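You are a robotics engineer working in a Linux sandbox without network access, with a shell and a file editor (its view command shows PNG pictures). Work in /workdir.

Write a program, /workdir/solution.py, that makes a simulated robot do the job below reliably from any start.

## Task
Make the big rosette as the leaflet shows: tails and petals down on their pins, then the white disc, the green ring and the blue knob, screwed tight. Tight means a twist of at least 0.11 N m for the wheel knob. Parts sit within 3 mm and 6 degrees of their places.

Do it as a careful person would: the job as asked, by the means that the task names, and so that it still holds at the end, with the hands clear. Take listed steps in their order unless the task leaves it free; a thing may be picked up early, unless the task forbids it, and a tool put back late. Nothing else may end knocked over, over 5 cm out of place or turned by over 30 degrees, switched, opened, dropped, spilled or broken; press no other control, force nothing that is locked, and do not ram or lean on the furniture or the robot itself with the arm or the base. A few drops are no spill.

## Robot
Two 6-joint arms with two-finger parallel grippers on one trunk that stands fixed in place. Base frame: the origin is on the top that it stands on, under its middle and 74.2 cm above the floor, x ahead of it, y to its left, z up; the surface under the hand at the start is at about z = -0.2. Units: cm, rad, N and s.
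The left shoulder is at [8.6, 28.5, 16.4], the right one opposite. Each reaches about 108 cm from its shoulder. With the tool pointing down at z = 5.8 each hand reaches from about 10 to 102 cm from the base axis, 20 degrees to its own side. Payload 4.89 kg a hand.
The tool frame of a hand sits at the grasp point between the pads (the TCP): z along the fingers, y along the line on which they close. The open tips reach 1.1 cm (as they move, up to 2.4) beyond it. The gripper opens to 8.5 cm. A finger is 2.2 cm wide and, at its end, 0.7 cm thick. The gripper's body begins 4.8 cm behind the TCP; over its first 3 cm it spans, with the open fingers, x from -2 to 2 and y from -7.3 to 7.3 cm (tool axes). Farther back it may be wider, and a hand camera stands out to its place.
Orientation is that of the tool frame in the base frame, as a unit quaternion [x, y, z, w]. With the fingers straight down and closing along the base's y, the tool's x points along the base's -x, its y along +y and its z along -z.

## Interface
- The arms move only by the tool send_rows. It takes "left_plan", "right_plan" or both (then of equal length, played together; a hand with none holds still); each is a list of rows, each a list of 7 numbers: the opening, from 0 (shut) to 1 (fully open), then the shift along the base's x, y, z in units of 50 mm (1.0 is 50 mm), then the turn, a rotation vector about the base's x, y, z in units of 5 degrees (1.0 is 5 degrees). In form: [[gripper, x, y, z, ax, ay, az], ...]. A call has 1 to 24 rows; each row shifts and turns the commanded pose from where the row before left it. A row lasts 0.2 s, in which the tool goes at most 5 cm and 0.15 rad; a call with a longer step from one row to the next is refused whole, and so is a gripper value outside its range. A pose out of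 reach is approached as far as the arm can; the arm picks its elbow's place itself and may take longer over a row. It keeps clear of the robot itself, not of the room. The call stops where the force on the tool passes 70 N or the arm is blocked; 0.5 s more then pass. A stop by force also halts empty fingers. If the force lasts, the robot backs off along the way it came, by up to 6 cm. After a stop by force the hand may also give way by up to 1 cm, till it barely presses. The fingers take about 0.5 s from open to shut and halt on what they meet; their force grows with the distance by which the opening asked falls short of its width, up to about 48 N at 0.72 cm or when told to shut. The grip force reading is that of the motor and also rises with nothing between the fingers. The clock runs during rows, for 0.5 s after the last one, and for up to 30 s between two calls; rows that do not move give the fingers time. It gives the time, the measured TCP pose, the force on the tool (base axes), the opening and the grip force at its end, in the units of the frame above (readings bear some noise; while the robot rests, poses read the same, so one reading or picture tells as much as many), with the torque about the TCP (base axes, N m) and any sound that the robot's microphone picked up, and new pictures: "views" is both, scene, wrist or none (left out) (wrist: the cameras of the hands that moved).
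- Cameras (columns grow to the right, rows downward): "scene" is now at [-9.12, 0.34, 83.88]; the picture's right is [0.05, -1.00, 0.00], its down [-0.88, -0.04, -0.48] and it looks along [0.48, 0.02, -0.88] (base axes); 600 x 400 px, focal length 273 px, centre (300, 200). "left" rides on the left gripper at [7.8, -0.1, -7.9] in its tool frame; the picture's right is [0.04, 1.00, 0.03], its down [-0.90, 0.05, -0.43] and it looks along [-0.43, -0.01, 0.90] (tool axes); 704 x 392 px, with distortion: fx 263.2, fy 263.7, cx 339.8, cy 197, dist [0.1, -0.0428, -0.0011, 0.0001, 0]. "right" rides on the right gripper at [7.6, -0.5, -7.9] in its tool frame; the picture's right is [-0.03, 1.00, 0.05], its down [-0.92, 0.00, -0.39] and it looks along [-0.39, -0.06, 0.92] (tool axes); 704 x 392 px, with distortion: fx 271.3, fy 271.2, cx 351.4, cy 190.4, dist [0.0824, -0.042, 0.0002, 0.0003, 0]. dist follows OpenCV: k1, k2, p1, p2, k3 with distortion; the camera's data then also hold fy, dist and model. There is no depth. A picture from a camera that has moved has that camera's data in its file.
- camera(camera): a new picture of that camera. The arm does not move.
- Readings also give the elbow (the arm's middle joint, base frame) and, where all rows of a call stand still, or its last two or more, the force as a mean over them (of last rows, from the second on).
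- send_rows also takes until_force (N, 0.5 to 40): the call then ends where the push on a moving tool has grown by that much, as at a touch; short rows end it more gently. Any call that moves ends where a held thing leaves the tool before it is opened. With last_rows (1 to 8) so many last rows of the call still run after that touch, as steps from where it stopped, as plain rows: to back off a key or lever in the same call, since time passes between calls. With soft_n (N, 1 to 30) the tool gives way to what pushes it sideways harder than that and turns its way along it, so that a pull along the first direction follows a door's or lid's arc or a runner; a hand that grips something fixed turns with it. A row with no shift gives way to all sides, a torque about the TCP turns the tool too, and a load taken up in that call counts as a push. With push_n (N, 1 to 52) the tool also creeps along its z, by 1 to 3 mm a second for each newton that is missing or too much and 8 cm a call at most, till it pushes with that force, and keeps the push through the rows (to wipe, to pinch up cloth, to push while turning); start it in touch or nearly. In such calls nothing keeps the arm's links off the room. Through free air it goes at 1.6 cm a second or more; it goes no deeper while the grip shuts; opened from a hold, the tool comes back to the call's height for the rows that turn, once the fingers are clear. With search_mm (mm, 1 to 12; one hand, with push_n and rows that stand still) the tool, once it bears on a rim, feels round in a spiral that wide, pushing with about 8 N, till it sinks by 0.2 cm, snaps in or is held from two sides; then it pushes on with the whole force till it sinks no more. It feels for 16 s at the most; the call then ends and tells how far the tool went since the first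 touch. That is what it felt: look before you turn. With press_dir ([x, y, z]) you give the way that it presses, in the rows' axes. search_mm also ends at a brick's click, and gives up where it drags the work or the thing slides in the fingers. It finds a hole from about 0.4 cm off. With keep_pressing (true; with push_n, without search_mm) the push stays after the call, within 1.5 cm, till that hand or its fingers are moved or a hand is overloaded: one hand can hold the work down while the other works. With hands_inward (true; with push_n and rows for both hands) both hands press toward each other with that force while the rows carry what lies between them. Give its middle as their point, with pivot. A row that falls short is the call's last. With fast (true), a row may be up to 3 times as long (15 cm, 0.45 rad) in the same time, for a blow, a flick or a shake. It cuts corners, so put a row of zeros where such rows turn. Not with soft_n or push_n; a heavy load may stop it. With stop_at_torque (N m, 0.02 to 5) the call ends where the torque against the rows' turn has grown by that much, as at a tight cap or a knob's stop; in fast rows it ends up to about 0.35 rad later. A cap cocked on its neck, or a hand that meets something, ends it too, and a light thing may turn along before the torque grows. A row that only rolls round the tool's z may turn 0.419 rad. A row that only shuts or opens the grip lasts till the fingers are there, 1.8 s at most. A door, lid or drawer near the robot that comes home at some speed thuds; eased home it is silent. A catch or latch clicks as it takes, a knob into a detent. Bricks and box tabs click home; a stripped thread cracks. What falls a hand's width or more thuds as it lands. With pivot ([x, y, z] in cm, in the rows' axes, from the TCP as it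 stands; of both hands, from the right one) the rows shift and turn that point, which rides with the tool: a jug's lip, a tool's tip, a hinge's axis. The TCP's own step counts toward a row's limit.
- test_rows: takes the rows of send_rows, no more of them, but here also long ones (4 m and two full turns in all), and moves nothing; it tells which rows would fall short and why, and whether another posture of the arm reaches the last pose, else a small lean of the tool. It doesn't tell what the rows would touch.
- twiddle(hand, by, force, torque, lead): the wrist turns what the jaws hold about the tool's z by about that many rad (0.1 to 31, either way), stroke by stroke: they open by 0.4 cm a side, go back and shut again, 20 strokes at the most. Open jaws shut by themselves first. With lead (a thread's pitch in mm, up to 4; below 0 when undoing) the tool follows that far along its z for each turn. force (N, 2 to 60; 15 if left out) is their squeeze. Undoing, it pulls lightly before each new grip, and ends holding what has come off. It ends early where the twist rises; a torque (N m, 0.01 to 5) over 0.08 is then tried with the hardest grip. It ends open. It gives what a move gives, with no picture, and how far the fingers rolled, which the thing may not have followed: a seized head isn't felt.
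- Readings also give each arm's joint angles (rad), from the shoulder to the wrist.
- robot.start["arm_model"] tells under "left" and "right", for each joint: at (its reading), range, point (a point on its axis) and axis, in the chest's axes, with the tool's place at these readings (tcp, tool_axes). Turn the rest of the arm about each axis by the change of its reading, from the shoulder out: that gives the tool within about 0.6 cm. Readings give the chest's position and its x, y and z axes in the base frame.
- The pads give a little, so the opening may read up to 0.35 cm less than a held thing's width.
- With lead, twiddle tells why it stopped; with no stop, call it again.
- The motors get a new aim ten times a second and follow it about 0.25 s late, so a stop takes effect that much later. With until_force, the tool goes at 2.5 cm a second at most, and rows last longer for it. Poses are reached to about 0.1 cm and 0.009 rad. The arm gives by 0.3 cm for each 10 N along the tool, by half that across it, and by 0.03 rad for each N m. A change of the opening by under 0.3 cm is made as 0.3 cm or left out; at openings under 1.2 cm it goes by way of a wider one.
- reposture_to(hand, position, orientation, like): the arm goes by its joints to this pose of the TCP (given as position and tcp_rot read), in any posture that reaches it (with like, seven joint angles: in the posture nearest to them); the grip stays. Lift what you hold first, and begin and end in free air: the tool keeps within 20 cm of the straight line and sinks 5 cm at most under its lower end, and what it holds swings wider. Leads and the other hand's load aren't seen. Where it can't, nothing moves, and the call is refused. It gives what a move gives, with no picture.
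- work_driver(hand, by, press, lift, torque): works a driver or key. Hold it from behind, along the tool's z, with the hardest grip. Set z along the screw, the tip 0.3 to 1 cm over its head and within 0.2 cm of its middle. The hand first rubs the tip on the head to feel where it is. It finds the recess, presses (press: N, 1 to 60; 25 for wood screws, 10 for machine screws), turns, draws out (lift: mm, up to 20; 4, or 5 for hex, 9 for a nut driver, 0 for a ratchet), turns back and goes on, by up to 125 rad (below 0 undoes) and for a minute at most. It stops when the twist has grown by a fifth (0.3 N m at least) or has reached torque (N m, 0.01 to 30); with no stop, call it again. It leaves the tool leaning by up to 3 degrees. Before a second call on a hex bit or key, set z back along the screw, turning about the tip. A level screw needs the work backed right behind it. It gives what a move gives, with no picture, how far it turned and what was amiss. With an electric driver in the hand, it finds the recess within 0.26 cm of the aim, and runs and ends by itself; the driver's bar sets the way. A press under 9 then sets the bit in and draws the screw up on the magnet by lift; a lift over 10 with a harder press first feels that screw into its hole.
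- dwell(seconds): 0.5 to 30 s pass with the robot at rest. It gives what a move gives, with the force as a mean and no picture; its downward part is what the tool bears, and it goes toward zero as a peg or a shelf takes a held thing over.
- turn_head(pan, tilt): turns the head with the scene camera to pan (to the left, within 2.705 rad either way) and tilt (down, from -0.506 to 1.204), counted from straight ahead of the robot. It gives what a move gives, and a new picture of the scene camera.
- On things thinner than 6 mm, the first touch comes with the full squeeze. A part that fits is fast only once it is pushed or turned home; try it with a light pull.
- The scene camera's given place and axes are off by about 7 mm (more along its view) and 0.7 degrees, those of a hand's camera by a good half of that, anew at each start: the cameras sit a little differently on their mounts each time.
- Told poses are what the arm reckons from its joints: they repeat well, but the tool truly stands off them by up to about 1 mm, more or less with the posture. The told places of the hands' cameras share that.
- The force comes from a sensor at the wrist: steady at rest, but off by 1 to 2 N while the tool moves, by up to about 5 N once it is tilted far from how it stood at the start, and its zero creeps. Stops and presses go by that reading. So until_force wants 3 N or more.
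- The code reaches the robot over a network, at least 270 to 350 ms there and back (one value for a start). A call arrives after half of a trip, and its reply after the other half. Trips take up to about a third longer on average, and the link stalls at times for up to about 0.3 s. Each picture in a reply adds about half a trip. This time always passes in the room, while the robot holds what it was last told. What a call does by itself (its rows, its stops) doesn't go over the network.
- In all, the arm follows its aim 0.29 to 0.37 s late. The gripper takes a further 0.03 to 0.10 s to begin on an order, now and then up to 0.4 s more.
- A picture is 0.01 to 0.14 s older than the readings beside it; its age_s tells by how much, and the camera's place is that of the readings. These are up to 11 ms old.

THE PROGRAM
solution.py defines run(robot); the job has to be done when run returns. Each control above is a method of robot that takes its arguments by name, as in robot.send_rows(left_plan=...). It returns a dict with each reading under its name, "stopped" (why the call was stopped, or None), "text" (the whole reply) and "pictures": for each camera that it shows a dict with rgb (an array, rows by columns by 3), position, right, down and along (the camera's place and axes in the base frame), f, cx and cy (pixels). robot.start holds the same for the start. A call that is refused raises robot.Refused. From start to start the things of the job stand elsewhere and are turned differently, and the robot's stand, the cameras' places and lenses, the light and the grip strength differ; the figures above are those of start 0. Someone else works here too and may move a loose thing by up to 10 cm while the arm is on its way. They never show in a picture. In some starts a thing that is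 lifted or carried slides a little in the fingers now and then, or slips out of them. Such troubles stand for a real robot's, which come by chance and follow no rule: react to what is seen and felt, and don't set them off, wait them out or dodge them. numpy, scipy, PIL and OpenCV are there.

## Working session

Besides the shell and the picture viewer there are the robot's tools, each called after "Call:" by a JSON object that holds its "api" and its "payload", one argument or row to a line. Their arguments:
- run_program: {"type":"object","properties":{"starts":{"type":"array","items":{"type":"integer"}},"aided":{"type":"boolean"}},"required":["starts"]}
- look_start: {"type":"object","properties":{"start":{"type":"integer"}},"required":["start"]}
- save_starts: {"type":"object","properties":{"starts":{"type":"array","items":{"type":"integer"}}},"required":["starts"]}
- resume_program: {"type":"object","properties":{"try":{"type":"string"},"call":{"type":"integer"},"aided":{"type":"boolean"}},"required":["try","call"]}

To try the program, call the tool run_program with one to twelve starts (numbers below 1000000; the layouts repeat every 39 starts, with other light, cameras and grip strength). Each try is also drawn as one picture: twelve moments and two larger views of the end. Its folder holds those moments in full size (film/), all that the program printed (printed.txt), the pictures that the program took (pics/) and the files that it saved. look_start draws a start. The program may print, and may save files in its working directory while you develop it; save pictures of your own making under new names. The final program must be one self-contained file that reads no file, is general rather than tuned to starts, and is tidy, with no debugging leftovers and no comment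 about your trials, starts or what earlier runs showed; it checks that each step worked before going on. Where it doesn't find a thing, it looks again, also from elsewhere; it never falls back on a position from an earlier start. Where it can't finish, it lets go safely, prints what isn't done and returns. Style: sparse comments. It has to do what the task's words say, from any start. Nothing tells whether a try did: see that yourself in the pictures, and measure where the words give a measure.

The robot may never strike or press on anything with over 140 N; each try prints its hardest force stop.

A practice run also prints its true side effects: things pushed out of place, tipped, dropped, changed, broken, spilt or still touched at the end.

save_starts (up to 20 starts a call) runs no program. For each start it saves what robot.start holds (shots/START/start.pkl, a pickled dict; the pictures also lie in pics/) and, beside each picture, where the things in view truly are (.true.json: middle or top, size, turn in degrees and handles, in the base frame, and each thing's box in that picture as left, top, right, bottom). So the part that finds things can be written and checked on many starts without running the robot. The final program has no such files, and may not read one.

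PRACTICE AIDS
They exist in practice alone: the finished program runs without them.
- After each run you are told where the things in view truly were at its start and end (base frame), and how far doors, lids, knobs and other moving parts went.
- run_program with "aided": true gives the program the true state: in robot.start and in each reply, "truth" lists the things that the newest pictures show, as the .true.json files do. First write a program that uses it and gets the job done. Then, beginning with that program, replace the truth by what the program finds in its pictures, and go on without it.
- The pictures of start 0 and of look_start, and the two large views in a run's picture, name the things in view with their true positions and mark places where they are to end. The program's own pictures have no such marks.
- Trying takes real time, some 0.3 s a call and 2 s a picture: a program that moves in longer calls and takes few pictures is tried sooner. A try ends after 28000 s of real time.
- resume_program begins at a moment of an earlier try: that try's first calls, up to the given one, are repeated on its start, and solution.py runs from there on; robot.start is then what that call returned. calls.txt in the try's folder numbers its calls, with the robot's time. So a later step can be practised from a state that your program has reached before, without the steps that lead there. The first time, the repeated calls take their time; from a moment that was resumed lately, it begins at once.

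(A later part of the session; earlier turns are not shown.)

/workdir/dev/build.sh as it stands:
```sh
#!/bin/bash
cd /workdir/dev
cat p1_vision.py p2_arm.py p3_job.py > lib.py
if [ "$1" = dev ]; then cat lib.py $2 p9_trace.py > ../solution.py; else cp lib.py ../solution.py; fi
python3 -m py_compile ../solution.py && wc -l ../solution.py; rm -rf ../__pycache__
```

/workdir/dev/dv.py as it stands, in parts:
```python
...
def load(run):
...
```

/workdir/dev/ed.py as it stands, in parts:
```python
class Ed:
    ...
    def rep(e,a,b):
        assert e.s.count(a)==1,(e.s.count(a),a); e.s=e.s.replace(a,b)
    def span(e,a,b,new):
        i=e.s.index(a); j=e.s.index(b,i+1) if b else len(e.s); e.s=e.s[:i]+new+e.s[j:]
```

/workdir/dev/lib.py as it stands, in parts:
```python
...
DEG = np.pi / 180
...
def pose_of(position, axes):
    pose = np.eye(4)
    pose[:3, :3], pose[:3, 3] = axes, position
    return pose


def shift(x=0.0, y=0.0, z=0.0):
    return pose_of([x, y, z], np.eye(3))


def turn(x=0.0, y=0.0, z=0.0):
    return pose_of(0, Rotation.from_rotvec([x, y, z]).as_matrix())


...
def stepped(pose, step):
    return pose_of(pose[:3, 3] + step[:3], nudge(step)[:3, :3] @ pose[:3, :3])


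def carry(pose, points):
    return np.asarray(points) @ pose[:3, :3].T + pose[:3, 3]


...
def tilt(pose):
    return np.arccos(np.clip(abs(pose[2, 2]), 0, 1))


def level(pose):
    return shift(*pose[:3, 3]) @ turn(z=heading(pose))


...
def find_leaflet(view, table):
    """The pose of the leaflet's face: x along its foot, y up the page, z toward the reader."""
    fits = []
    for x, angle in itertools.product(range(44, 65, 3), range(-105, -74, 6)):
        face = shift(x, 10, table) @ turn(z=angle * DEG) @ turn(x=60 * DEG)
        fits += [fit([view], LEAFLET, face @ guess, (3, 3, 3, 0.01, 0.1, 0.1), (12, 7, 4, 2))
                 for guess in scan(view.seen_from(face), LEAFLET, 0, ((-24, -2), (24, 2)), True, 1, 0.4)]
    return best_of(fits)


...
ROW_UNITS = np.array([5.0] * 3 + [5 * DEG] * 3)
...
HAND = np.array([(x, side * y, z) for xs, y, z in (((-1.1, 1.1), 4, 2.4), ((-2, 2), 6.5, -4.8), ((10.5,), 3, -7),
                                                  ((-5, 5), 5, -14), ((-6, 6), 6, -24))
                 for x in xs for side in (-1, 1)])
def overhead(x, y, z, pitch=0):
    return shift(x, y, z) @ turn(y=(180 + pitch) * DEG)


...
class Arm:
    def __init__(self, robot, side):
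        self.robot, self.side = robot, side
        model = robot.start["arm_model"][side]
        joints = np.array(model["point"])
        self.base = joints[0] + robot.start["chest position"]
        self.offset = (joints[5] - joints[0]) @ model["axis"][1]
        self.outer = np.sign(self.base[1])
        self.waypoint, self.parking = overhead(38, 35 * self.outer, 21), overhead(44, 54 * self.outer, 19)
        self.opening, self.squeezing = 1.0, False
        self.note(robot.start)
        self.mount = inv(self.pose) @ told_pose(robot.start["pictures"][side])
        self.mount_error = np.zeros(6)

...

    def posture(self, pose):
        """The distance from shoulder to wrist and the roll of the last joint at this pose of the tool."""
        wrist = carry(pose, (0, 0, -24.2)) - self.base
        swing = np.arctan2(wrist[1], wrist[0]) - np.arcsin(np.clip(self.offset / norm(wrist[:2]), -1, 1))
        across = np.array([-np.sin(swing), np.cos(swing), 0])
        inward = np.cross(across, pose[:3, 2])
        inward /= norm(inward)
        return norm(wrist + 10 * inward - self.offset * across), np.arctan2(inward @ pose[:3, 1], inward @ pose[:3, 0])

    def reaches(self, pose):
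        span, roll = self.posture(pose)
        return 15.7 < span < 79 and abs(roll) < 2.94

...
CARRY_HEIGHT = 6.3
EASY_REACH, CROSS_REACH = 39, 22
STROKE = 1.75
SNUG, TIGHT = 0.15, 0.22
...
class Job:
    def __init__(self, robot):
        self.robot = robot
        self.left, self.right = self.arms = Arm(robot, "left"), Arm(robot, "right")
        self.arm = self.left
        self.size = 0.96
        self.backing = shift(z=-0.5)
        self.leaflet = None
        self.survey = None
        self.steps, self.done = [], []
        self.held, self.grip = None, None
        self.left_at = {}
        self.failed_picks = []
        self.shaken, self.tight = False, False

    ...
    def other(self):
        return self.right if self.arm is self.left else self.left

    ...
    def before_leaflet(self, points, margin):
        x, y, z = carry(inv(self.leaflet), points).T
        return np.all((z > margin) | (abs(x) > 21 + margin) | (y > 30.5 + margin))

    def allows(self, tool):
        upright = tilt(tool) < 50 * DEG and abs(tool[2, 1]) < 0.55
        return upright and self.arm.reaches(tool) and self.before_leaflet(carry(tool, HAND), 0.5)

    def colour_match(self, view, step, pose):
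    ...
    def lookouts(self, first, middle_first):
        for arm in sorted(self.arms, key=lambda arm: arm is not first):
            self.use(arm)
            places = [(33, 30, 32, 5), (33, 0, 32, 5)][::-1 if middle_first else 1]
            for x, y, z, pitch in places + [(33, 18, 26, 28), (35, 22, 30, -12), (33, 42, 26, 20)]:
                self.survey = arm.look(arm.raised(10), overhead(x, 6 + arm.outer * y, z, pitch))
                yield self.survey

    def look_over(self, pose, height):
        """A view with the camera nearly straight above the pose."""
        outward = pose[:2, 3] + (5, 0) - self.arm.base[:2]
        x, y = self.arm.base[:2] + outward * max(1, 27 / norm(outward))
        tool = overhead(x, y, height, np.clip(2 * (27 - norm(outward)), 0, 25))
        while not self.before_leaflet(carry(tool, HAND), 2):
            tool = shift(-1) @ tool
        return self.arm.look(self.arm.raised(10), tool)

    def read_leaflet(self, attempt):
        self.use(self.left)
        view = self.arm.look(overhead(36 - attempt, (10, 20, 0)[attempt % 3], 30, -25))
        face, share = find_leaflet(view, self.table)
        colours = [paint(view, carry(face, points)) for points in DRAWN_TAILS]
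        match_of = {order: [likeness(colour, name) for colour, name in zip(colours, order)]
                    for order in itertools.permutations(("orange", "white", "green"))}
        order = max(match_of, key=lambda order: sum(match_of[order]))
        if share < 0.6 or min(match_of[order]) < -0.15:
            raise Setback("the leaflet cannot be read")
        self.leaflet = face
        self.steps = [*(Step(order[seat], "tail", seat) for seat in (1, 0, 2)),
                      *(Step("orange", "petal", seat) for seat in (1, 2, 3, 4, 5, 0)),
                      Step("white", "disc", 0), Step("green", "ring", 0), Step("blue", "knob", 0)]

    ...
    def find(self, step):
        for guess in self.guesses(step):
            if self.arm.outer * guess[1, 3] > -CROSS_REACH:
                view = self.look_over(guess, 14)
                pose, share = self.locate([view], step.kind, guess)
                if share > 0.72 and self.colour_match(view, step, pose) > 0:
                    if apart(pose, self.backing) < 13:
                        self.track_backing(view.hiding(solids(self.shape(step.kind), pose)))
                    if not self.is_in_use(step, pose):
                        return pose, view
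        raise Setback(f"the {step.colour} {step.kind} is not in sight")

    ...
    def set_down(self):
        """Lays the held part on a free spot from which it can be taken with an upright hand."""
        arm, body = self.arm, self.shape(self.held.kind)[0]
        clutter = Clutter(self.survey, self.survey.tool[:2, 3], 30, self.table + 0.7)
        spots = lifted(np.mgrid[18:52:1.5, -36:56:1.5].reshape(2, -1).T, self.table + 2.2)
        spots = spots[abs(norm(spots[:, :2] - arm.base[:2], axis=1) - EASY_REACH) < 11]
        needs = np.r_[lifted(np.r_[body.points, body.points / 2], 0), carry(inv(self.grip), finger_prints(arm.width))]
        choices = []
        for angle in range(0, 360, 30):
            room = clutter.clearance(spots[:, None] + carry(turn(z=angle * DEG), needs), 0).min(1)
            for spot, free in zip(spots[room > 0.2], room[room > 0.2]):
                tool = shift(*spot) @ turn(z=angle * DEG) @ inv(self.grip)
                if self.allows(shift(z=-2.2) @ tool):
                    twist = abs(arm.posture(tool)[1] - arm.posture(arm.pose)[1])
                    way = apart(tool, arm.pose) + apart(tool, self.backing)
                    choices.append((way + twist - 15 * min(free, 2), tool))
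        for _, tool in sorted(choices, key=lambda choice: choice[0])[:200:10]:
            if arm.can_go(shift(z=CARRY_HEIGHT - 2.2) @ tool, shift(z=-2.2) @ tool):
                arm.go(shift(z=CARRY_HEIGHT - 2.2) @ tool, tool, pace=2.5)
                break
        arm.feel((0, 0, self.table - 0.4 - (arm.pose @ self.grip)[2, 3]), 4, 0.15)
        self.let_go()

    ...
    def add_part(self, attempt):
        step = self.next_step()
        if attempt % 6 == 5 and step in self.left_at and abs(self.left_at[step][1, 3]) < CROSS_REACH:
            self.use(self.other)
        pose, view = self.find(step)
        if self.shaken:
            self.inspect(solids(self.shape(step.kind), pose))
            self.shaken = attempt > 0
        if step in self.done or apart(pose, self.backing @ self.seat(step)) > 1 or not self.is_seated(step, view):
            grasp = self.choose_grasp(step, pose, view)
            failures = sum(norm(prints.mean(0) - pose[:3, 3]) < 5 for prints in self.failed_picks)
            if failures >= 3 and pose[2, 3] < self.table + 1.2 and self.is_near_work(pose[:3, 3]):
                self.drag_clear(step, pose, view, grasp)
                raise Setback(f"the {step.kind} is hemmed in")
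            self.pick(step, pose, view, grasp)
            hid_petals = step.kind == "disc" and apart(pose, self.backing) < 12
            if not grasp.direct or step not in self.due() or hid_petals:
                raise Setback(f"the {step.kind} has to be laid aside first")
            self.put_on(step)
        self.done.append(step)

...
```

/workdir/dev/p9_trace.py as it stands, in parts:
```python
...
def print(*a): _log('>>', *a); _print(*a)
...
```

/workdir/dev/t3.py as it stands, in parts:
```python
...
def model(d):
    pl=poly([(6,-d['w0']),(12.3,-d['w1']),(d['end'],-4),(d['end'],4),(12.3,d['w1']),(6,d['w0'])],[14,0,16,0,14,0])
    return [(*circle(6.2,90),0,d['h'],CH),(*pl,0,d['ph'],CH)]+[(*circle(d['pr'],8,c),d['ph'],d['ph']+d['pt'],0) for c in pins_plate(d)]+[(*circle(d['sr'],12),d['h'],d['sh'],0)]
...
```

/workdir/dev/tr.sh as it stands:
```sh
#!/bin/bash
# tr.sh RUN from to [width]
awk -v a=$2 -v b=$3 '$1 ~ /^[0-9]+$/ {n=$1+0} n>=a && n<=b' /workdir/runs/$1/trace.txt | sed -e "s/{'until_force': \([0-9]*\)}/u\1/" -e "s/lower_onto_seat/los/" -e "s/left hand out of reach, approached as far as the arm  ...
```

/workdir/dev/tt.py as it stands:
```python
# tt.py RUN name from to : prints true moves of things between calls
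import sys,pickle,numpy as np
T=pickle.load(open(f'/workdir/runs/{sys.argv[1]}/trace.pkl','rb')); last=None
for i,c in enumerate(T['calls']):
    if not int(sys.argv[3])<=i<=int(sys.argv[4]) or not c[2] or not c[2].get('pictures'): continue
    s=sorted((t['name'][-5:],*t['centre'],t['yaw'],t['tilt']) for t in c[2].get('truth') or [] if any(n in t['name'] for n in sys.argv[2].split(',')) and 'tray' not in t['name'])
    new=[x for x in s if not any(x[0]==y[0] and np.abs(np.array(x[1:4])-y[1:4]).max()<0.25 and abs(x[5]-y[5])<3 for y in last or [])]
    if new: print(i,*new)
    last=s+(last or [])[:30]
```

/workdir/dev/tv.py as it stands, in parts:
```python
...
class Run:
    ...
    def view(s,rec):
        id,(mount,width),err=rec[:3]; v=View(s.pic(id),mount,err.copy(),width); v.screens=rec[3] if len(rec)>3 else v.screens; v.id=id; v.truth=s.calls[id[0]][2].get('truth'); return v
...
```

View /tmp/m.png

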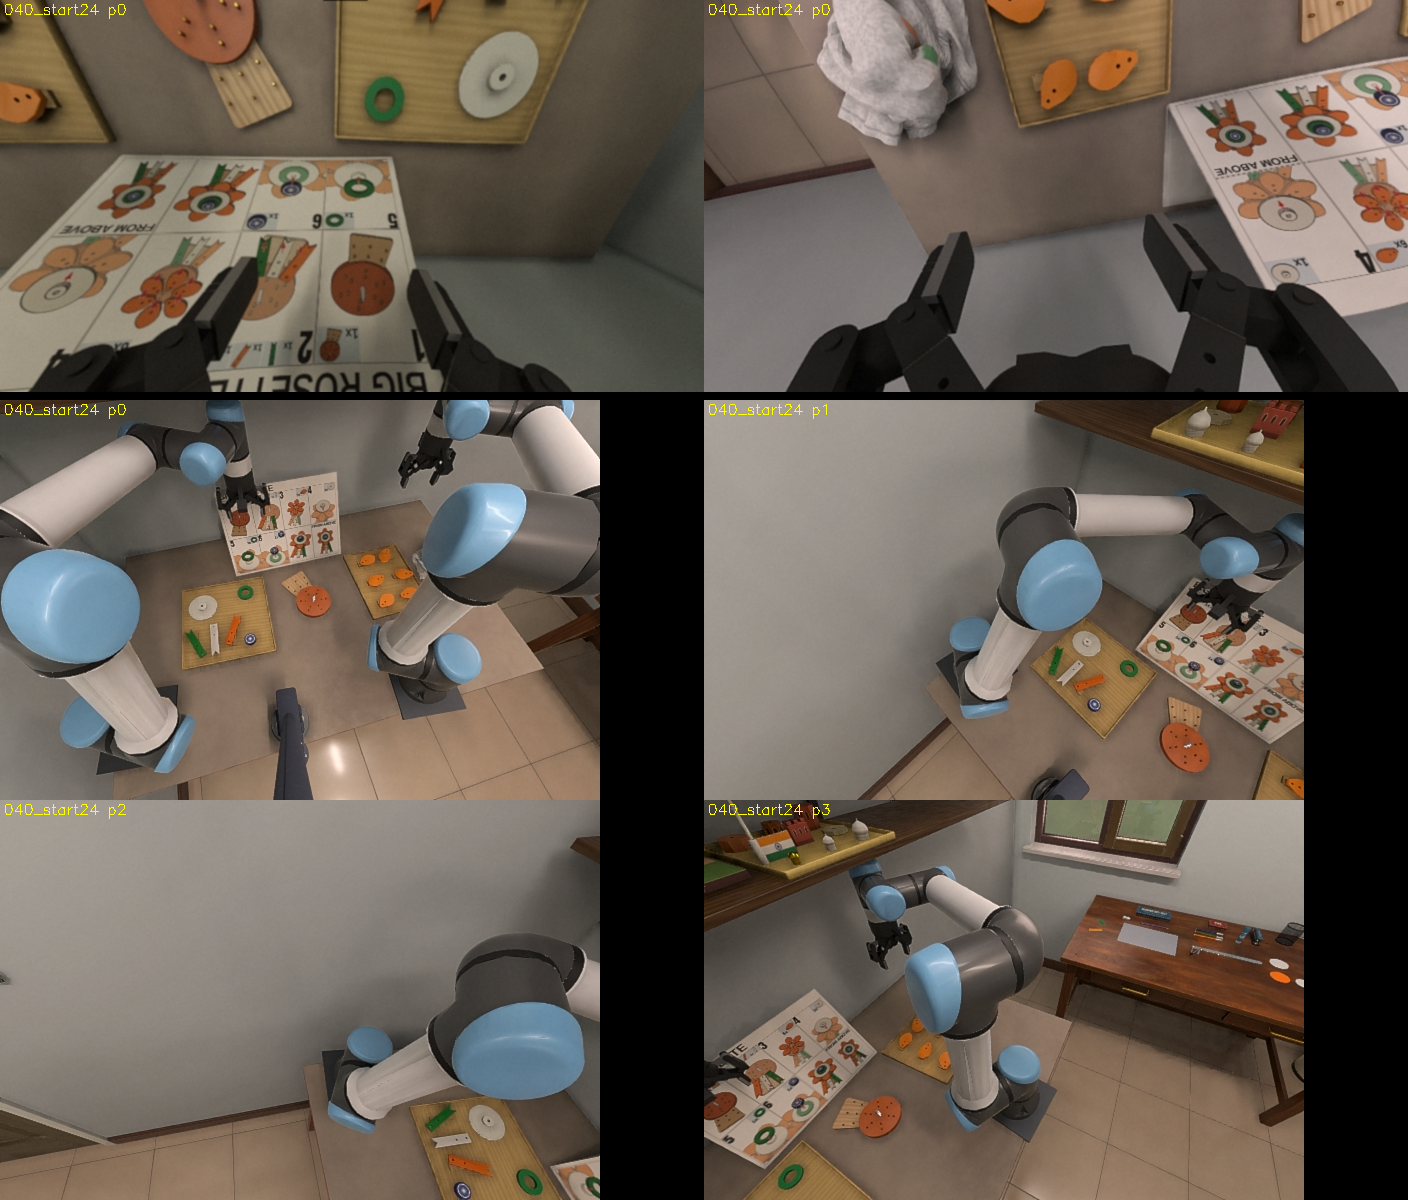

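```bash
cd /workdir; cat > dev/wall.py <<'E'
# wall.py PREFIX.. : left wall (fixed to the t-shirt) against the leaflet, and the left arm's least clearance along all moves
import sys,glob,pickle,numpy as np; sys.path.insert(0,'/workdir/dev')
from lib import *
def shirt(T):
    for c in T['calls']:
        for t in (c[2] or {}).get('truth') or []:
            if 'shirt' in t['name']:
                k=[v for v in t.values() if isinstance(v,list) and len(v)==4 and isinstance(v[0],list)]
                if k: return np.array(k[0])[:,:2]
T0=pickle.load(open('/workdir/runs/040_start24/trace.pkl','rb')); S0=shirt(T0); p=T0['calls'][2][2]['pictures']['scene']
def ray(u,v,z):
    d=np.array(p['along'])+np.array(p['right'])*(u-p['cx'])/p['f']+np.array(p['down'])*(v-p['cy'])/p['f']; return (p['position']+d*(z-p['position'][2])/d[2])[:2]
W0=np.array([ray(112,343,-74.2),ray(312,313,-74.2)])
if len(sys.argv)<2: print(W0)
def links(pose):
    base=np.array([6,42,16.42]); off=-13.4
    w=carry(pose,(0,0,-24.2))-base; s=np.arctan2(w[1],w[0])-np.arcsin(np.clip(off/norm(w[:2]),-1,1))
    u=np.array([np.cos(s),np.sin(s),0]); a=np.array([-u[1],u[0],0]); i=np.cross(a,pose[:3,2]); i/=norm(i)
    w1=w+10*i-off*a; d=norm(w1); e=np.arctan2(w1[2],w1@u)+np.arccos(np.clip((42.5**2+d*d-39.2**2)/(85*d),-1,1))
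    return base+w1+1.3*a, base+42.5*(np.cos(e)*u+[0,0,np.sin(e)])-2.7*a
for d in sum([sorted(glob.glob(f'/workdir/runs/{a}*')) for a in sys.argv[1:]],[]):
    T=pickle.load(open(d+'/trace.pkl','rb')); S=shirt(T); n=int(d.split('start')[-1])
    if S is None: print(n,'no shirt'); continue
    A,B=S0-S0.mean(0),S-S.mean(0); an=np.arctan2((A[:,0]*B[:,1]-A[:,1]*B[:,0]).sum(),(A*B).sum()); R=turn(z=an)[:2,:2]
    W=(W0-S0.mean(0))@R.T+S.mean(0); t=(W[1]-W[0])/norm(W[1]-W[0]); nn=np.array([t[1],-t[0]]); dist=lambda q:(np.array(q)[...,:2]-W[0])@nn
    L=max([f for f in T['fits'] if 'leaflet' in f['who']],key=lambda f:f['share'])['pose']
    best=[(99,0)]*3; pose=None
    for k,(name,kw,r) in enumerate(T['calls']):
        if name=='send_rows' and 'left_plan' in kw and r and not r['stopped']:
            q=pose
            for row in kw['left_plan']:
                q=stepped(q,np.array(row[1:])*ROW_UNITS); w,e=links(q)
                best=[min(b,(round(float(x),1),k)) for b,x in zip(best,(dist(w)-4,dist(e)-5.5,dist(carry(q,HAND)).min()))]
        if r and 'left_position' in r:
            pose=pose_of(r['left_position'],Rotation.from_quat(r['left_tcp_rot']).as_matrix()); best[0]=min(best[0],(round(float(dist(links(pose)[0])-4),1),k))
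    f=level(L)
    print(n%39,f'leaflet y {L[1,3]:.1f} room {np.arctan2(t[1],t[0])/DEG:.1f} wall from leaflet {dist(L[:3,3]):.1f} / 30 before {dist(carry(f,(0,-30,0))):.1f} plain {dist(L[:3,3]-(30,0,0)):.1f} base {dist((6,42)):.1f} wrist,elbow,hand',*best)
E
python3 dev/wall.py; python3 dev/wall.py 040 035 036 034
```

```text
[[-112.83626934   44.62741208]
 [  -5.40954082   52.15893387]]
24 leaflet y -7.5 room 4.0 wall from leaflet 63.8 / 30 before 64.3 plain 61.7 base 10.9 wrist,elbow,hand (-3.8, 8) (-0.8, 7) (3.1, 10)
1 leaflet y 2.0 room -3.2 wall from leaflet 64.4 / 30 before 66.3 plain 66.0 base 27.0 wrist,elbow,hand (4.0, 5) (16.1, 272) (6.3, 5)
2 leaflet y 8.2 room -9.2 wall from leaflet 64.5 / 30 before 66.1 plain 69.3 base 39.1 wrist,elbow,hand (14.1, 5) (30.1, 4) (14.1, 39)
3 leaflet y 8.1 room 2.9 wall from leaflet 65.7 / 30 before 67.6 plain 64.2 base 29.6 wrist,elbow,hand (8.9, 5) (13.1, 83) (12.8, 23)
4 leaflet y 8.6 room -0.2 wall from leaflet 65.0 / 30 before 66.8 plain 65.1 base 31.8 wrist,elbow,hand (9.8, 318) (20.6, 4) (13.0, 318)
5 leaflet y 9.1 room -6.7 wall from leaflet 64.9 / 30 before 66.2 plain 68.4 base 37.7 wrist,elbow,hand (13.5, 5) (28.1, 4) (14.5, 23)
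6 leaflet y 14.1 room -7.6 wall from leaflet 62.6 / 30 before 63.8 plain 66.5 base 41.1 wrist,elbow,hand (13.3, 0) (31.8, 4) (17.2, 22)
7 leaflet y 9.6 room -5.6 wall from leaflet 65.1 / 30 before 66.4 plain 68.1 base 37.7 wrist,elbow,hand (13.9, 5) (27.9, 297) (15.3, 233)
8 leaflet y 2.8 room -6.2 wall from leaflet 63.2 / 30 before 64.5 plain 66.4 base 29.1 wrist,elbow,hand (5.2, 104) (19.4, 311) (6.4, 5)
9 leaflet y 10.2 room 4.6 wall from leaflet 64.4 / 30 before 65.6 plain 62.1 base 29.2 wrist,elbow,hand (9.2, 5) (15.8, 284) (13.6, 5)
10 leaflet y 16.9 room -0.6 wall from leaflet 64.7 / 30 before 65.9 plain 65.0 base 40.1 wrist,elbow,hand (8.8, 0) (28.3, 4) (-1.4, 1)
11 leaflet y 9.5 room 0.1 wall from leaflet 64.3 / 30 before 65.8 plain 64.2 base 31.7 wrist,elbow,hand (10.0, 5) (20.6, 4) (13.3, 5)
12 leaflet y -1.1 room -7.5 wall from leaflet 65.1 / 30 before 66.6 plain 69.0 base 28.9 wrist,elbow,hand (4.5, 96) (19.5, 4) (5.1, 97)
13 leaflet y 11.0 room 2.1 wall from leaflet 64.3 / 30 before 66.0 plain 63.2 base 31.7 wrist,elbow,hand (10.7, 104) (19.6, 305) (14.4, 229)
14 leaflet y 20.4 room 0.4 wall from leaflet 64.6 / 30 before 66.1 plain 64.4 base 42.7 wrist,elbow,hand (11.6, 1) (28.6, 103) (1.0, 1)
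15 leaflet y 6.7 room -1.1 wall from leaflet 64.6 / 30 before 65.7 plain 65.2 base 30.2 wrist,elbow,hand (8.1, 5) (19.4, 4) (10.8, 98)
16 leaflet y 0.2 room -6.9 wall from leaflet 64.7 / 30 before 65.8 plain 68.3 base 28.9 wrist,elbow,hand (4.6, 96) (19.4, 4) (5.5, 215)
17 leaflet y 6.8 room -8.9 wall from leaflet 64.8 / 30 before 66.5 plain 69.4 base 37.5 wrist,elbow,hand (12.6, 5) (28.4, 5) (12.8, 23)
18 leaflet y 8.1 room -1.5 wall from leaflet 61.8 / 30 before 64.0 plain 62.6 base 29.1 wrist,elbow,hand (6.8, 106) (18.5, 4) (9.5, 23)
19 leaflet y 8.4 room -0.6 wall from leaflet 64.3 / 30 before 65.9 plain 64.6 base 31.2 wrist,elbow,hand (9.1, 5) (20.2, 4) (12.1, 109)
12 leaflet y -0.7 room -7.5 wall from leaflet 64.8 / 30 before 66.5 plain 68.7 base 28.9 wrist,elbow,hand (4.5, 5) (19.5, 4) (5.3, 5)
16 leaflet y 0.3 room -6.9 wall from leaflet 64.5 / 30 before 65.7 plain 68.1 base 28.9 wrist,elbow,hand (4.6, 102) (19.4, 4) (5.5, 218)
18 leaflet y 8.7 room -1.5 wall from leaflet 61.2 / 30 before 63.6 plain 62.0 base 29.1 wrist,elbow,hand (6.9, 5) (18.4, 5) (9.5, 23)
19 leaflet y 8.2 room -0.6 wall from leaflet 64.5 / 30 before 66.0 plain 64.8 base 31.2 wrist,elbow,hand (9.2, 5) (20.3, 4) (12.2, 111)
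```

```bash
cd /workdir; python3 - <<'E'
import sys; sys.argv=['x']; sys.path.insert(0,'dev')
from wall import *
np.set_printoptions(linewidth=200,precision=0,suppress=True)
ys=range(-15,41,5)
for z,pi in (9,0),(19,0),(32,5),(30,-25):
    print('z',z,pi,'y:',list(ys))
    for x in (22,28,33,38,43): print(x,np.array([links(overhead(x,y,z,pi))[1][1]+5.5 for y in ys]))
for d in sorted(glob.glob('shots/*'),key=lambda s:int(s.split('/')[-1])):
    s=pickle.load(open(d+'/start.pkl','rb')); print(d[6:],np.array(s['left_position']),np.array(s['right_position']),end='; ')
E
```

```text
[[-112.83626934   44.62741208]
 [  -5.40954082   52.15893387]]
z 9 0 y: [-15, -10, -5, 0, 5, 10, 15, 20, 25, 30, 35, 40]
22 [32. 36. 40. 43. 47. 50. 52. 53. 50. 42. 28. 15.]
28 [32. 35. 38. 42. 45. 47. 49. 49. 48. 43. 37. 30.]
33 [31. 34. 37. 40. 43. 45. 47. 47. 46. 44. 40. 37.]
38 [30. 33. 36. 39. 41. 43. 45. 46. 46. 44. 43. 41.]
43 [30. 32. 35. 38. 40. 42. 44. 45. 45. 45. 44. 43.]
z 19 0 y: [-15, -10, -5, 0, 5, 10, 15, 20, 25, 30, 35, 40]
22 [36. 40. 44. 48. 52. 55. 56. 55. 51. 42. 28. 16.]
28 [35. 39. 43. 46. 49. 51. 52. 51. 49. 43. 36. 28.]
33 [34. 38. 41. 44. 47. 49. 49. 49. 47. 44. 39. 34.]
38 [33. 36. 39. 42. 45. 46. 47. 47. 46. 44. 41. 38.]
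43 [32. 35. 38. 41. 43. 45. 46. 46. 46. 44. 43. 41.]
z 32 5 y: [-15, -10, -5, 0, 5, 10, 15, 20, 25, 30, 35, 40]
22 [38. 42. 46. 50. 53. 55. 55. 54. 50. 42. 32. 23.]
28 [37. 41. 44. 47. 50. 52. 52. 51. 48. 43. 37. 32.]
33 [35. 39. 42. 45. 48. 49. 50. 49. 47. 44. 40. 36.]
38 [34. 38. 41. 43. 46. 47. 48. 47. 46. 44. 42. 39.]
43 [32. 36. 39. 42. 44. 45. 46. 46. 46. 44. 43. 41.]
z 30 -25 y: [-15, -10, -5, 0, 5, 10, 15, 20, 25, 30, 35, 40]
22 [40. 44. 49. 53. 58. 62. 64. 64. 59. 27. 19.  8.]
28 [39. 43. 47. 51. 55. 58. 59. 59. 53. 40. 16.  7.]
33 [38. 42. 46. 49. 52. 55. 56. 55. 50. 42. 30. 19.]
38 [36. 40. 44. 47. 50. 52. 53. 52. 49. 43. 36. 28.]
43 [35. 39. 42. 45. 47. 49. 50. 49. 47. 44. 39. 34.]
0 [66. 40. 26.] [ 59. -20.  26.]; 1 [52. 20. 25.] [ 61. -33.  29.]; 2 [41. 23. 34.] [ 53. -19.  29.]; 3 [59. 33. 27.] [ 63. -10.  23.]; 4 [67. 37. 31.] [ 55. -13.  30.]; 5 [61. 49. 29.] [ 63. -15.  27.]; 6 [48. 41. 33.] [56. -4. 24.]; 7 [59. 46. 23.] [ 55. -10.  27.]; 8 [57. 29. 24.] [ 37. -12.  32.]; 9 [50. 26. 25.] [ 54. -16.  28.]; 10 [25. 77. 24.] [47.  2. 31.]; 11 [57. 41. 26.] [ 62. -18.  28.]; 12 [53. 18. 28.] [ 58. -25.  24.]; 13 [47. 30. 25.] [47. -9. 33.]; 14 [23. 78. 26.] [56.  3. 21.]; 15 [51. 24. 25.] [ 45. -14.  33.]; 16 [44. 17. 33.] [ 52. -22.  30.]; 17 [62. 37. 25.] [ 53. -18.  25.]; 18 [57. 27. 28.] [ 54. -16.  26.]; 19 [39. 27. 34.] [ 53. -17.  28.]; 
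```

```bash
cd /workdir/dev; cp lib.py lib_039.py; python3 - <<'E'
from ed import Ed
with Ed('p1_vision.py') as e:
    e.rep("face = shift(x, 10, table)","face = shift(x, view.tool[1, 3], table)")
with Ed('p2_arm.py') as e:
    e.rep('''        self.outer = np.sign''','''        self.upper, self.lower = norm(joints[3:5] - joints[2:4], axis=1)
        self.outer = np.sign''')
    e.span('    def posture(self, pose):','    def reaches(self, pose):','''    def wrist(self, pose):
        """The way from the shoulder to the wrist, and the wrist's first two axes, at this pose of the tool."""
        wrist = carry(pose, (0, 0, -24.2)) - self.base
        swing = np.arctan2(wrist[1], wrist[0]) - np.arcsin(np.clip(self.offset / norm(wrist[:2]), -1, 1))
        across = np.array([-np.sin(swing), np.cos(swing), 0])
        inward = np.cross(across, pose[:3, 2])
        inward /= norm(inward)
        return wrist + 10 * inward - self.offset * across, across, inward

    def posture(self, pose):
        """The distance from shoulder to wrist and the roll of the last joint."""
        way, _, inward = self.wrist(pose)
        return norm(way), np.arctan2(inward @ pose[:3, 1], inward @ pose[:3, 0])

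    def forearm(self, pose):
        way, across, _ = self.wrist(pose)
        cosine = (self.upper ** 2 + way @ way - self.lower ** 2) / (2 * self.upper * norm(way))
        elbow = carry(turn(*-np.arccos(np.clip(cosine, -1, 1)) * across), self.upper * way / norm(way))
        return self.base + [elbow, way]

    def leaves_free(self, pose):
        """Whether the other hand can work at this pose while this one is parked."""
        return self.outer * (self.parking - pose)[1, 3] > 28

''')
with Ed('p3_job.py') as e:
    e.rep("EASY_REACH, CROSS_REACH = 39, 22\n","EASY_REACH = 39\nROOM_LEFT_OF_LEAFLET = 65\n")
    e.rep("        self.leaflet = None\n","        self.leaflet, self.middle = None, None\n")
    e.rep('''    def allows(self, tool):
        upright = tilt(tool) < 50 * DEG and abs(tool[2, 1]) < 0.55
        return upright and self.arm.reaches(tool) and self.before_leaflet(carry(tool, HAND), 0.5)
''','''    def clear_of_wall(self, tool):
        points = np.r_[self.arm.forearm(tool), carry(tool, HAND)]
        return carry(inv(self.leaflet), points)[:, 0].min() > 6 - ROOM_LEFT_OF_LEAFLET

    def allows(self, tool):
        return (tilt(tool) < 50 * DEG and abs(tool[2, 1]) < 0.55 and self.arm.reaches(tool)
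                and self.before_leaflet(carry(tool, HAND), 0.5) and self.clear_of_wall(tool))
''')
    e.rep("overhead(x, 6 + arm.outer * y, z, pitch)","overhead(x, self.middle + arm.outer * y, z, pitch)")
    e.rep('''            tool = shift(-1) @ tool
''','''            tool = shift(-1) @ tool
        while tool[1, 3] > self.middle + 30 and not self.clear_of_wall(tool):
            tool = shift(y=-1) @ tool
''')
    e.rep("overhead(36 - attempt, (10, 20, 0)[attempt % 3], 30, -25)","overhead(36, (7, -6, 22)[attempt % 3], 30 - attempt // 3, -25)")
    e.rep('''        self.leaflet = face
''','''        self.leaflet, self.middle = face, carry(level(face), (3, -25, 0))[1]
        for pose in self.left.waypoint, self.left.parking:
            pose[1, 3] = min(pose[1, 3], self.middle + ROOM_LEFT_OF_LEAFLET - 18)
''')
    e.rep("if self.arm.outer * guess[1, 3] > -CROSS_REACH:","if self.other.leaves_free(guess):")
    e.rep("abs(self.left_at[step][1, 3]) < CROSS_REACH","self.arm.leaves_free(self.left_at[step])")
    e.rep("np.mgrid[18:52:1.5, -36:56:1.5].reshape(2, -1).T, self.table + 2.2)","np.mgrid[18:52:1.5, -42:46:1.5].reshape(2, -1).T + (0, self.middle), self.table + 2.2)")
E
cat ed.py; grep -n "def reaches" -B3 -A3 p2_arm.py; grep -n "def look_over" -A12 p3_job.py
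```

```text
class Ed:
    def __init__(e,name): e.p='/workdir/dev/'+name; e.s=open(e.p).read()
    def __enter__(e): return e
    def __exit__(e,t,*a):
        if t is None: open(e.p,'w').write(e.s)
    def rep(e,a,b):
        assert e.s.count(a)==1,(e.s.count(a),a); e.s=e.s.replace(a,b)
    def span(e,a,b,new):
        i=e.s.index(a); j=e.s.index(b,i+1) if b else len(e.s); e.s=e.s[:i]+new+e.s[j:]
68-        """Whether the other hand can work at this pose while this one is parked."""
69-        return self.outer * (self.parking - pose)[1, 3] > 28
70-
71:    def reaches(self, pose):
72-        span, roll = self.posture(pose)
73-        return 15.7 < span < 79 and abs(roll) < 2.94
74-
127:    def look_over(self, pose, height):
128-        """A view with the camera nearly straight above the pose."""
129-        outward = pose[:2, 3] + (5, 0) - self.arm.base[:2]
130-        x, y = self.arm.base[:2] + outward * max(1, 27 / norm(outward))
131-        tool = overhead(x, y, height, np.clip(2 * (27 - norm(outward)), 0, 25))
132-        while not self.before_leaflet(carry(tool, HAND), 2):
133-            tool = shift(-1) @ tool
134-        while tool[1, 3] > self.middle + 30 and not self.clear_of_wall(tool):
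135-            tool = shift(y=-1) @ tool
136-        return self.arm.look(self.arm.raised(10), tool)
137-
138-    def read_leaflet(self, attempt):
139-        self.use(self.left)
```

```bash
cd /workdir/dev; python3 - <<'E'
from ed import Ed
with Ed('p2_arm.py') as e:
    e.rep('norm(joints[3:5] - joints[2:4], axis=1)','norm(np.cross(joints[3:5] - joints[2:4], model["axis"][1]), axis=1)')
E
./build.sh dev; cd ..; python3 - <<'E'
import sys; sys.argv=['x']; sys.path.insert(0,'dev')
from wall import *
class R: start=pickle.load(open('shots/3/start.pkl','rb'))
for s in 'left','right':
    a=Arm(R,s); print(a.upper,a.lower,a.forearm(a.pose).round(1),R.start[s+'_elbow'],np.array(R.start['arm_model'][s]['point'][4])+R.start['chest position'])
E
awk 'length>120' dev/lib.py
```

```text
1387 ../solution.py
[[-112.83626934   44.62741208]
 [  -5.40954082   52.15893387]]
42.50495718488581 39.19272868949423 [[ 9.5 42.3 58.8]
 [47.9 45.5 51.6]] [9.59, 41.61, 58.8] [47.93 44.88 51.6 ]
42.50207605865577 39.19980043125271 [[ 21.3 -37.2  55.8]
 [ 57.9 -25.7  47.7]] [21.1, -36.49, 55.71] [ 57.72 -24.98  47.68]
```

Call:
{"api": "run_program", "payload": {
  "starts": [24,63,92,90],
  "aided": true
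}}

```text
start 24: the program ran to its end; ended at 1110 s after 477 calls; force stops 0; side effects: none; picture: runs/041_start24/film.png
truly, at the start (base frame, cm): rosette backing middle [41.3, -12.1, 1.7], turned 118.0 degrees; rosette petal middle [33.9, -39.4, 0.8], turned -53.0 degrees; rosette petal middle [35.5, -48.6, 0.8], turned -82.0 degrees; rosette petal middle [42.9, -38.5, 0.8], turned 109.0 degrees; rosette petal middle [44.1, -49.6, 0.8], turned 84.0 degrees; rosette petal middle [52.5, -37.7, 0.8], turned -67.0 degrees; rosette petal middle [53.9, -45.4, 0.8], turned 144.0 degrees; rosette tail middle [31.3, 14.8, 0.7], turned -20.0 degrees; rosette tail middle [28.6, 20.9, 0.7], turned -177.0 degrees; rosette tail middle [28.3, 27.0, 0.7], turned 29.0 degrees; rosette disc middle [41.6, 25.1, 0.5], turned 16.0 degrees; rosette ring middle [45.5, 10.0, 0.2], turned 156.0 degrees; wheel knob middle [26.9, 9.4, 0.4], turned 77.0 degrees; big rosette leaflet middle [65.5, -6.8, 12.5], turned -84.0 degrees; white t-shirt middle [49.7, -65.0, 2.4], its own corners (two of the hem, then the upper outer ends) [[41.9, -66.4, -0.6], [49.0, -64.7, -0.6], [55.7, -74.2, -0.7], [43.4, -58.0, -0.7]], the middle of its top edge [58.3, -66.3, -0.3], 20% lying open; petal tray middle [43.7, -42.2, -0.1], turned -82.0 degrees
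truly, at the end (base frame, cm): rosette backing middle [39.9, -12.1, 1.7], turned 115.0 degrees; rosette petal middle [32.3, -10.5, 1.3], turned 143.0 degrees; rosette petal middle [37.1, -8.4, 1.3], turned 82.0 degrees; rosette petal middle [31.8, -15.8, 1.3], turned -156.0 degrees; rosette petal middle [41.3, -11.5, 1.3], turned 24.0 degrees; rosette petal middle [40.8, -16.7, 1.3], turned -35.0 degrees; rosette petal middle [36.2, -18.8, 1.3], turned -92.0 degrees; rosette tail middle [48.7, -12.4, 0.4], turned 11.0 degrees; rosette tail middle [47.5, -8.6, 0.4], turned 25.0 degrees; rosette tail middle [45.4, -5.2, 0.4], turned 39.0 degrees; rosette disc middle [36.5, -13.6, 2.4], turned -76.0 degrees; rosette ring middle [36.6, -13.6, 2.7], turned 78.0 degrees; wheel knob middle [36.6, -13.6, 3.9], turned -42.0 degrees; petal tray middle [43.7, -42.2, -0.1], turned -82.0 degrees; big rosette leaflet middle [65.5, -6.8, 12.5], turned -84.0 degrees; rosette parts tray middle [35.8, 17.1, -0.1], turned -87.0 degrees
calls 477 cpu 26

start 63: the program ran to its end; ended at 1092 s after 434 calls; force stops 0; side effects: none; picture: runs/041_start63/film.png
truly, at the start (base frame, cm): rosette backing middle [41.3, -12.0, 1.7], turned 118.0 degrees; rosette petal middle [33.9, -39.3, 0.8], turned -53.0 degrees; rosette petal middle [35.6, -48.6, 0.8], turned -82.0 degrees; rosette petal middle [43.0, -38.5, 0.8], turned 109.0 degrees; rosette petal middle [44.1, -49.6, 0.8], turned 84.0 degrees; rosette petal middle [52.5, -37.7, 0.8], turned -67.0 degrees; rosette petal middle [53.9, -45.3, 0.8], turned 144.0 degrees; rosette tail middle [31.3, 14.8, 0.7], turned -20.0 degrees; rosette tail middle [28.6, 20.9, 0.7], turned -177.0 degrees; rosette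 tail middle [28.3, 27.1, 0.7], turned 29.0 degrees; rosette disc middle [41.6, 25.1, 0.5], turned 16.0 degrees; rosette ring middle [45.5, 10.0, 0.2], turned 156.0 degrees; wheel knob middle [26.9, 9.4, 0.4], turned 77.0 degrees; big rosette leaflet middle [65.5, -6.8, 12.5], turned -84.0 degrees; petal tray middle [43.7, -42.2, -0.1], turned -82.0 degrees; white t-shirt middle [49.7, -65.0, 2.4], its own corners (two of the hem, then the upper outer ends) [[41.9, -66.3, -0.6], [49.0, -64.7, -0.6], [55.7, -74.2, -0.7], [43.4, -58.0, -0.7]], the middle of its top edge [58.3, -66.3, -0.3], 20% lying open
truly, at the end (base frame, cm): rosette backing middle [39.7, -12.4, 1.7], turned 114.0 degrees; rosette petal middle [32.1, -10.7, 1.3], turned 143.0 degrees; rosette petal middle [35.9, -19.0, 1.3], turned -93.0 degrees; rosette petal middle [37.0, -8.7, 1.3], turned 83.0 degrees; rosette petal middle [41.2, -11.8, 1.3], turned 23.0 degrees; rosette petal middle [40.6, -16.9, 1.3], turned -36.0 degrees; rosette petal middle [31.5, -15.9, 1.3], turned -157.0 degrees; rosette tail middle [48.5, -12.8, 0.4], turned 10.0 degrees; rosette tail middle [47.4, -8.9, 0.4], turned 24.0 degrees; rosette tail middle [45.3, -5.5, 0.4], turned 38.0 degrees; rosette disc middle [36.3, -13.8, 2.4], turned -61.0 degrees; rosette ring middle [36.3, -13.8, 2.7], turned 81.0 degrees; wheel knob middle [36.4, -13.8, 3.9], turned -12.0 degrees; petal tray middle [43.7, -42.2, -0.1], turned -82.0 degrees; big rosette leaflet middle [65.5, -6.8, 12.5], turned -84.0 degrees; rosette parts tray middle [35.8, 17.1, -0.1], turned -87.0 degrees
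@ 227 the disc has been moved
calls 434 cpu 24

start 92: the program ran to its end; ended at 1081 s after 446 calls; force stops 0; side effects: none; picture: runs/041_start92/film.png
truly, at the start (base frame, cm): rosette backing middle [31.4, 15.2, 1.4], turned -104.0 degrees; rosette petal middle [27.2, -8.4, 0.7], turned -84.0 degrees; rosette petal middle [27.9, -15.7, 0.7], turned 57.0 degrees; rosette petal middle [35.9, -4.1, 0.7], turned -98.0 degrees; rosette petal middle [36.0, -17.2, 0.7], turned -88.0 degrees; rosette petal middle [43.6, -5.6, 0.7], turned -88.0 degrees; rosette petal middle [44.1, -16.9, 0.7], turned -88.0 degrees; rosette tail middle [26.5, 55.4, 0.6], turned -178.0 degrees; rosette tail middle [27.4, 50.5, 0.6], turned 19.0 degrees; rosette tail middle [25.7, 43.8, 0.6], turned 23.0 degrees; rosette disc middle [38.9, 52.7, 0.3], turned -133.0 degrees; rosette ring middle [39.3, 41.7, 0.0], turned -15.0 degrees; wheel knob middle [25.3, 35.5, 0.2], turned -105.0 degrees; big rosette leaflet middle [60.0, 21.2, 12.4], turned -87.0 degrees; petal tray middle [35.8, -11.6, -0.1], turned -88.0 degrees; rosette parts tray middle [33.2, 46.3, -0.2], turned -88.0 degrees
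truly, at the end (base frame, cm): rosette backing middle [31.7, 15.5, 1.4], turned -108.0 degrees; rosette petal middle [34.0, 19.2, 1.0], turned 101.0 degrees; rosette petal middle [31.3, 11.2, 1.0], turned -138.0 degrees; rosette petal middle [36.0, 9.6, 1.0], turned -75.0 degrees; rosette petal middle [39.6, 12.9, 1.0], turned -17.0 degrees; rosette petal middle [38.6, 17.7, 1.0], turned 41.0 degrees; rosette petal middle [30.2, 16.0, 1.0], turned 162.0 degrees; rosette tail middle [25.7, 21.3, 0.2], turned 148.0 degrees; rosette tail middle [24.1, 17.9, 0.2], turned 163.0 degrees; rosette tail middle [23.4, 14.2, 0.2], turned 176.0 degrees; rosette disc middle [34.9, 14.4, 2.1], turned 90.0 degrees; rosette ring middle [34.9, 14.3, 2.4], turned -133.0 degrees; wheel knob middle [34.9, 14.4, 3.5], turned 158.0 degrees; petal tray middle [35.8, -11.6, -0.1], turned -88.0 degrees; big rosette leaflet middle [60.0, 21.2, 12.4], turned -87.0 degrees; rosette parts tray middle [33.2, 46.3, -0.2], turned -88.0 degrees
@ 286 the knob has to be laid aside first
calls 446 cpu 26

start 90: the program ran to its end; ended at 1397 s after 543 calls; force stops 0; side effects: none; picture: runs/041_start90/film.png
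truly, at the start (base frame, cm): rosette backing middle [29.1, -2.0, 2.0], turned -19.0 degrees; rosette petal middle [27.8, -25.5, 1.1], turned -68.0 degrees; rosette petal middle [26.4, -38.2, 1.1], turned 157.0 degrees; rosette petal middle [37.7, -26.9, 1.1], turned -88.0 degrees; rosette petal middle [36.3, -37.2, 1.1], turned -87.0 degrees; rosette petal middle [44.9, -26.3, 1.1], turned -66.0 degrees; rosette petal middle [45.4, -37.9, 1.1], turned 45.0 degrees; rosette tail middle [36.2, 28.3, 1.2], turned -34.0 degrees; rosette tail middle [39.9, 33.4, 1.2], turned 160.0 degrees; rosette tail middle [40.5, 39.8, 1.2], turned 162.0 degrees; rosette disc middle [52.8, 29.4, 0.9], turned -150.0 degrees; rosette ring middle [48.1, 15.8, 0.5], turned 86.0 degrees; wheel knob middle [24.0, 22.4, 0.2], turned -172.0 degrees; rosette parts tray middle [44.9, 27.2, 0.3], turned -110.0 degrees; big rosette leaflet middle [65.6, -1.2, 12.8], turned -95.0 degrees; petal tray middle [36.5, -30.8, 0.3], turned -93.0 degrees
truly, at the end (base frame, cm): rosette backing middle [29.2, -0.8, 2.0], turned -21.0 degrees; rosette petal middle [33.8, -1.4, 1.5], turned -47.0 degrees; rosette petal middle [35.6, 3.3, 1.5], turned 9.0 degrees; rosette petal middle [25.3, 1.7, 1.5], turned -171.0 degrees; rosette petal middle [28.6, -2.3, 1.5], turned -111.0 degrees; rosette petal middle [32.3, 7.3, 1.5], turned 68.0 degrees; rosette petal middle [27.2, 6.6, 1.5], turned 129.0 degrees; rosette tail middle [22.7, -6.8, 0.7], turned -125.0 degrees; rosette tail middle [26.3, -8.7, 0.7], turned -110.0 degrees; rosette tail middle [30.0, -9.5, 0.7], turned -97.0 degrees; rosette disc middle [30.4, 2.5, 2.7], turned 106.0 degrees; rosette ring middle [30.5, 2.5, 3.0], turned -82.0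 degrees; wheel knob middle [30.4, 2.5, 4.2], turned 143.0 degrees; big rosette leaflet middle [65.6, -1.2, 12.8], turned -95.0 degrees; petal tray middle [36.5, -30.8, 0.3], turned -93.0 degrees; rosette parts tray middle [44.9, 27.2, 0.3], turned -110.0 degrees
@ 59 the left arm is held up
@ 67 the tail is out of reach
@ 74 the tail is out of reach
@ 80 the tail is out of reach
@ 85 the tail is out of reach
@ 93 the tail is out of reach
@ 98 the tail is out of reach
@ 295 the disc has been moved
calls 543 cpu 44
```

```bash
cd /workdir; python3 dev/wall.py 041; python3 dev/tt.py 041_start90 tail 58 125 | cut -c1-200; dev/tr.sh 041_start90 59 112 210 | grep -v "^   fit" | grep -v "guesses\|free_hand" | head -50
```

```text
24 leaflet y -7.3 room 4.0 wall from leaflet 63.6 / 30 before 64.6 plain 61.5 base 10.9 wrist,elbow,hand (3.5, 5) (-0.2, 5) (14.4, 5)
24 leaflet y -7.6 room 4.1 wall from leaflet 64.0 / 30 before 64.7 plain 61.8 base 10.9 wrist,elbow,hand (3.6, 5) (-0.3, 5) (14.6, 5)
12 leaflet y -1.1 room -7.5 wall from leaflet 65.0 / 30 before 66.4 plain 68.9 base 28.9 wrist,elbow,hand (9.7, 167) (20.1, 5) (13.9, 290)
14 leaflet y 20.8 room 0.4 wall from leaflet 64.2 / 30 before 65.2 plain 64.0 base 42.7 wrist,elbow,hand (11.6, 0) (28.2, 105) (0.9, 1)
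59 (' tail', 14.2, -7.5, -0.1, -55.0, 180) (' tail', 36.2, 28.3, 1.2, -34.0, 0) (' tail', 40.5, 39.8, 1.2, 162.0, 0)
120 (' tail', 14.2, -7.5, 6.3, -55.0, 180)
121 (' tail', 26.4, -8.9, 6.2, -109.0, 180)
122 (' tail', 26.4, -9.0, 1.9, -109.0, 180)
125 (' tail', 26.4, -8.9, 0.7, -109.0, 180)
59 t147 los/line_up/look l  p [27.57,-4.3,8.39] w 0.99 F [-0.9,-0.1,-0.2] M [0.03,-0.11,-0.02] {STOP row 9 (left hand): the held thing left the tool; the commanded pose is now the measured one'}
!! SETBACK the left arm is held up
67 t169 find/look_over/look l  p [57.78,-12.28,14.02] w 2.0 F [-0.7,-0.8,0.3] M [0.1,-0.13,-0.01] 
   WIDE 213 share 0.85 at [55.4,-11.89,1.44] d [-0.34,-0.3,0.98] [101.2,-5.5,10.3]
!! SETBACK the tail is out of reach
72 t184 find/look_over/look l  p [29.51,-21.8,14.02] w 2.0 F [0.2,-0.4,0.1] M [0.06,0.03,-0.01] 
   WIDE 341 share 0.52 at [24.31,-20.68,2.44] d [-1.09,-0.38,1.71] [8.5,-57.4,-1.6]
73 t187 find/look_over/look l  p [53.15,-17.42,14.01] w 2.0 F [-0.8,-0.4,-0.9] M [0.04,-0.14,-0.02] 
   WIDE 356 share 0.44 at [47.01,-17.67,0.35] d [1.09,0.3,-0.08] [-64.1,17.7,-1.9]
74 t191 find/look_over/look l  p [53.99,11.38,14.03] w 2.0 F [-0.1,-0.3,-0.4] M [0.05,-0.05,-0.03] 
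   WIDE 369 share 0.90 at [47.93,11.66,0.54] d [1.11,0.08,0.05] [-90.1,4.0,3.7]
!! SETBACK the tail is out of reach
79 t206 find/look_over/look l  p [60.17,15.57,13.97] w 2.0 F [-0.5,0.0,-0.3] M [-0.02,-0.1,-0.02] 
   WIDE 492 share 0.90 at [55.73,16.77,-0.01] d [0.75,1.64,-0.46] [78.7,-5.7,3.7]
80 t210 find/look_over/look l  p [57.45,-15.9,13.93] w 2.0 F [-0.3,0.3,-1.1] M [-0.04,-0.05,-0.03] 
   WIDE 498 share 0.85 at [53.84,-15.79,-0.49] d [0.01,0.69,-0.88] [75.5,-0.8,0.0]
!! SETBACK the tail is out of reach
85 t226 find/look_over/look l  p [58.19,-15.71,13.91] w 2.0 F [-0.9,-0.3,-0.3] M [0.04,-0.13,-0.02] 
   WIDE 623 share 0.85 at [53.93,-15.57,-0.85] d [-0.19,1.17,-1.38] [76.9,8.7,1.2]
!! SETBACK the tail is out of reach
87 t233 use l  p [43.97,45.11,18.88] w 2.0 F [-0.3,-0.2,-0.2] M [0.02,-0.08,-0.02] 
92 t255 find/look_over/look l  p [57.54,-13.4,13.96] w 2.0 F [-0.8,0.2,-0.1] M [-0.04,-0.14,-0.02] 
93 t258 find/look_over/look l  p [58.13,-15.77,14.01] w 2.0 F [-1.1,0.3,-0.5] M [-0.05,-0.18,-0.04] 
   WIDE 772 share 0.89 at [55.27,-14.69,1.0] d [1.05,0.15,0.54] [-99.9,-7.3,6.1]
!! SETBACK the tail is out of reach
98 t273 find/look_over/look l  p [58.21,-15.68,13.85] w 2.0 F [-0.6,-0.3,-0.2] M [0.03,-0.1,-0.04] 
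   WIDE 899 share 0.87 at [55.27,-14.82,1.09] d [0.86,0.14,0.6] [-99.6,-7.6,6.7]
!! SETBACK the tail is out of reach
103 t288 find/look_over/look l  p [58.2,-15.77,13.98] w 2.0 F [-1.3,-0.4,-0.5] M [0.05,-0.2,-0.04] 
   WIDE 1026 share 0.50 at [56.03,-15.38,0.44] d [0.49,-0.79,-0.04] [-84.1,2.0,-1.4]
104 t290 find/look_over/look l  p [53.14,-17.45,14.08] w 2.0 F [-0.8,0.3,0.0] M [-0.02,-0.13,-0.04] 
105 t294 find/look_over/look l  p [29.49,-22.18,14.0] w 2.0 F [-0.7,-0.1,-0.5] M [0.01,-0.12,-0.04] 
   WIDE 1047 share 0.49 at [23.9,-21.68,3.05] d [-0.44,-0.66,2.32] [6.8,-41.9,3.1]
107 t303 find/look_over/look l  p [31.17,32.18,13.98] w 2.0 F [-0.4,0.2,-0.8] M [0.03,-0.01,0.02] 
108 t305 find/look_over/look l  p [32.88,39.91,14.0] w 2.0 F [-1.0,1.1,-1.1] M [-0.1,-0.08,0.07] 
   WIDE 1102 share 0.49 at [14.74,42.55,-0.55] d [1.66,0.34,-0.96] [6.0,-10.5,-4.1]
109 t309 find/look_over/look l  p [60.2,14.82,14.03] w 2.0 F [-1.5,0.2,-1.1] M [-0.05,-0.24,-0.04] 
   WIDE 1114 share 0.64 at [56.57,15.9,0.35] d [-1.2,0.07,-0.09] [-6.6,-22.0,3.0]
111 t318 find/look_over/look l  p [19.39,-7.18,14.03] w 2.0 F [-1.0,0.9,-0.8] M [-0.12,-0.15,-0.03] 
112 choose_grasp/can_go every row is in reach
```

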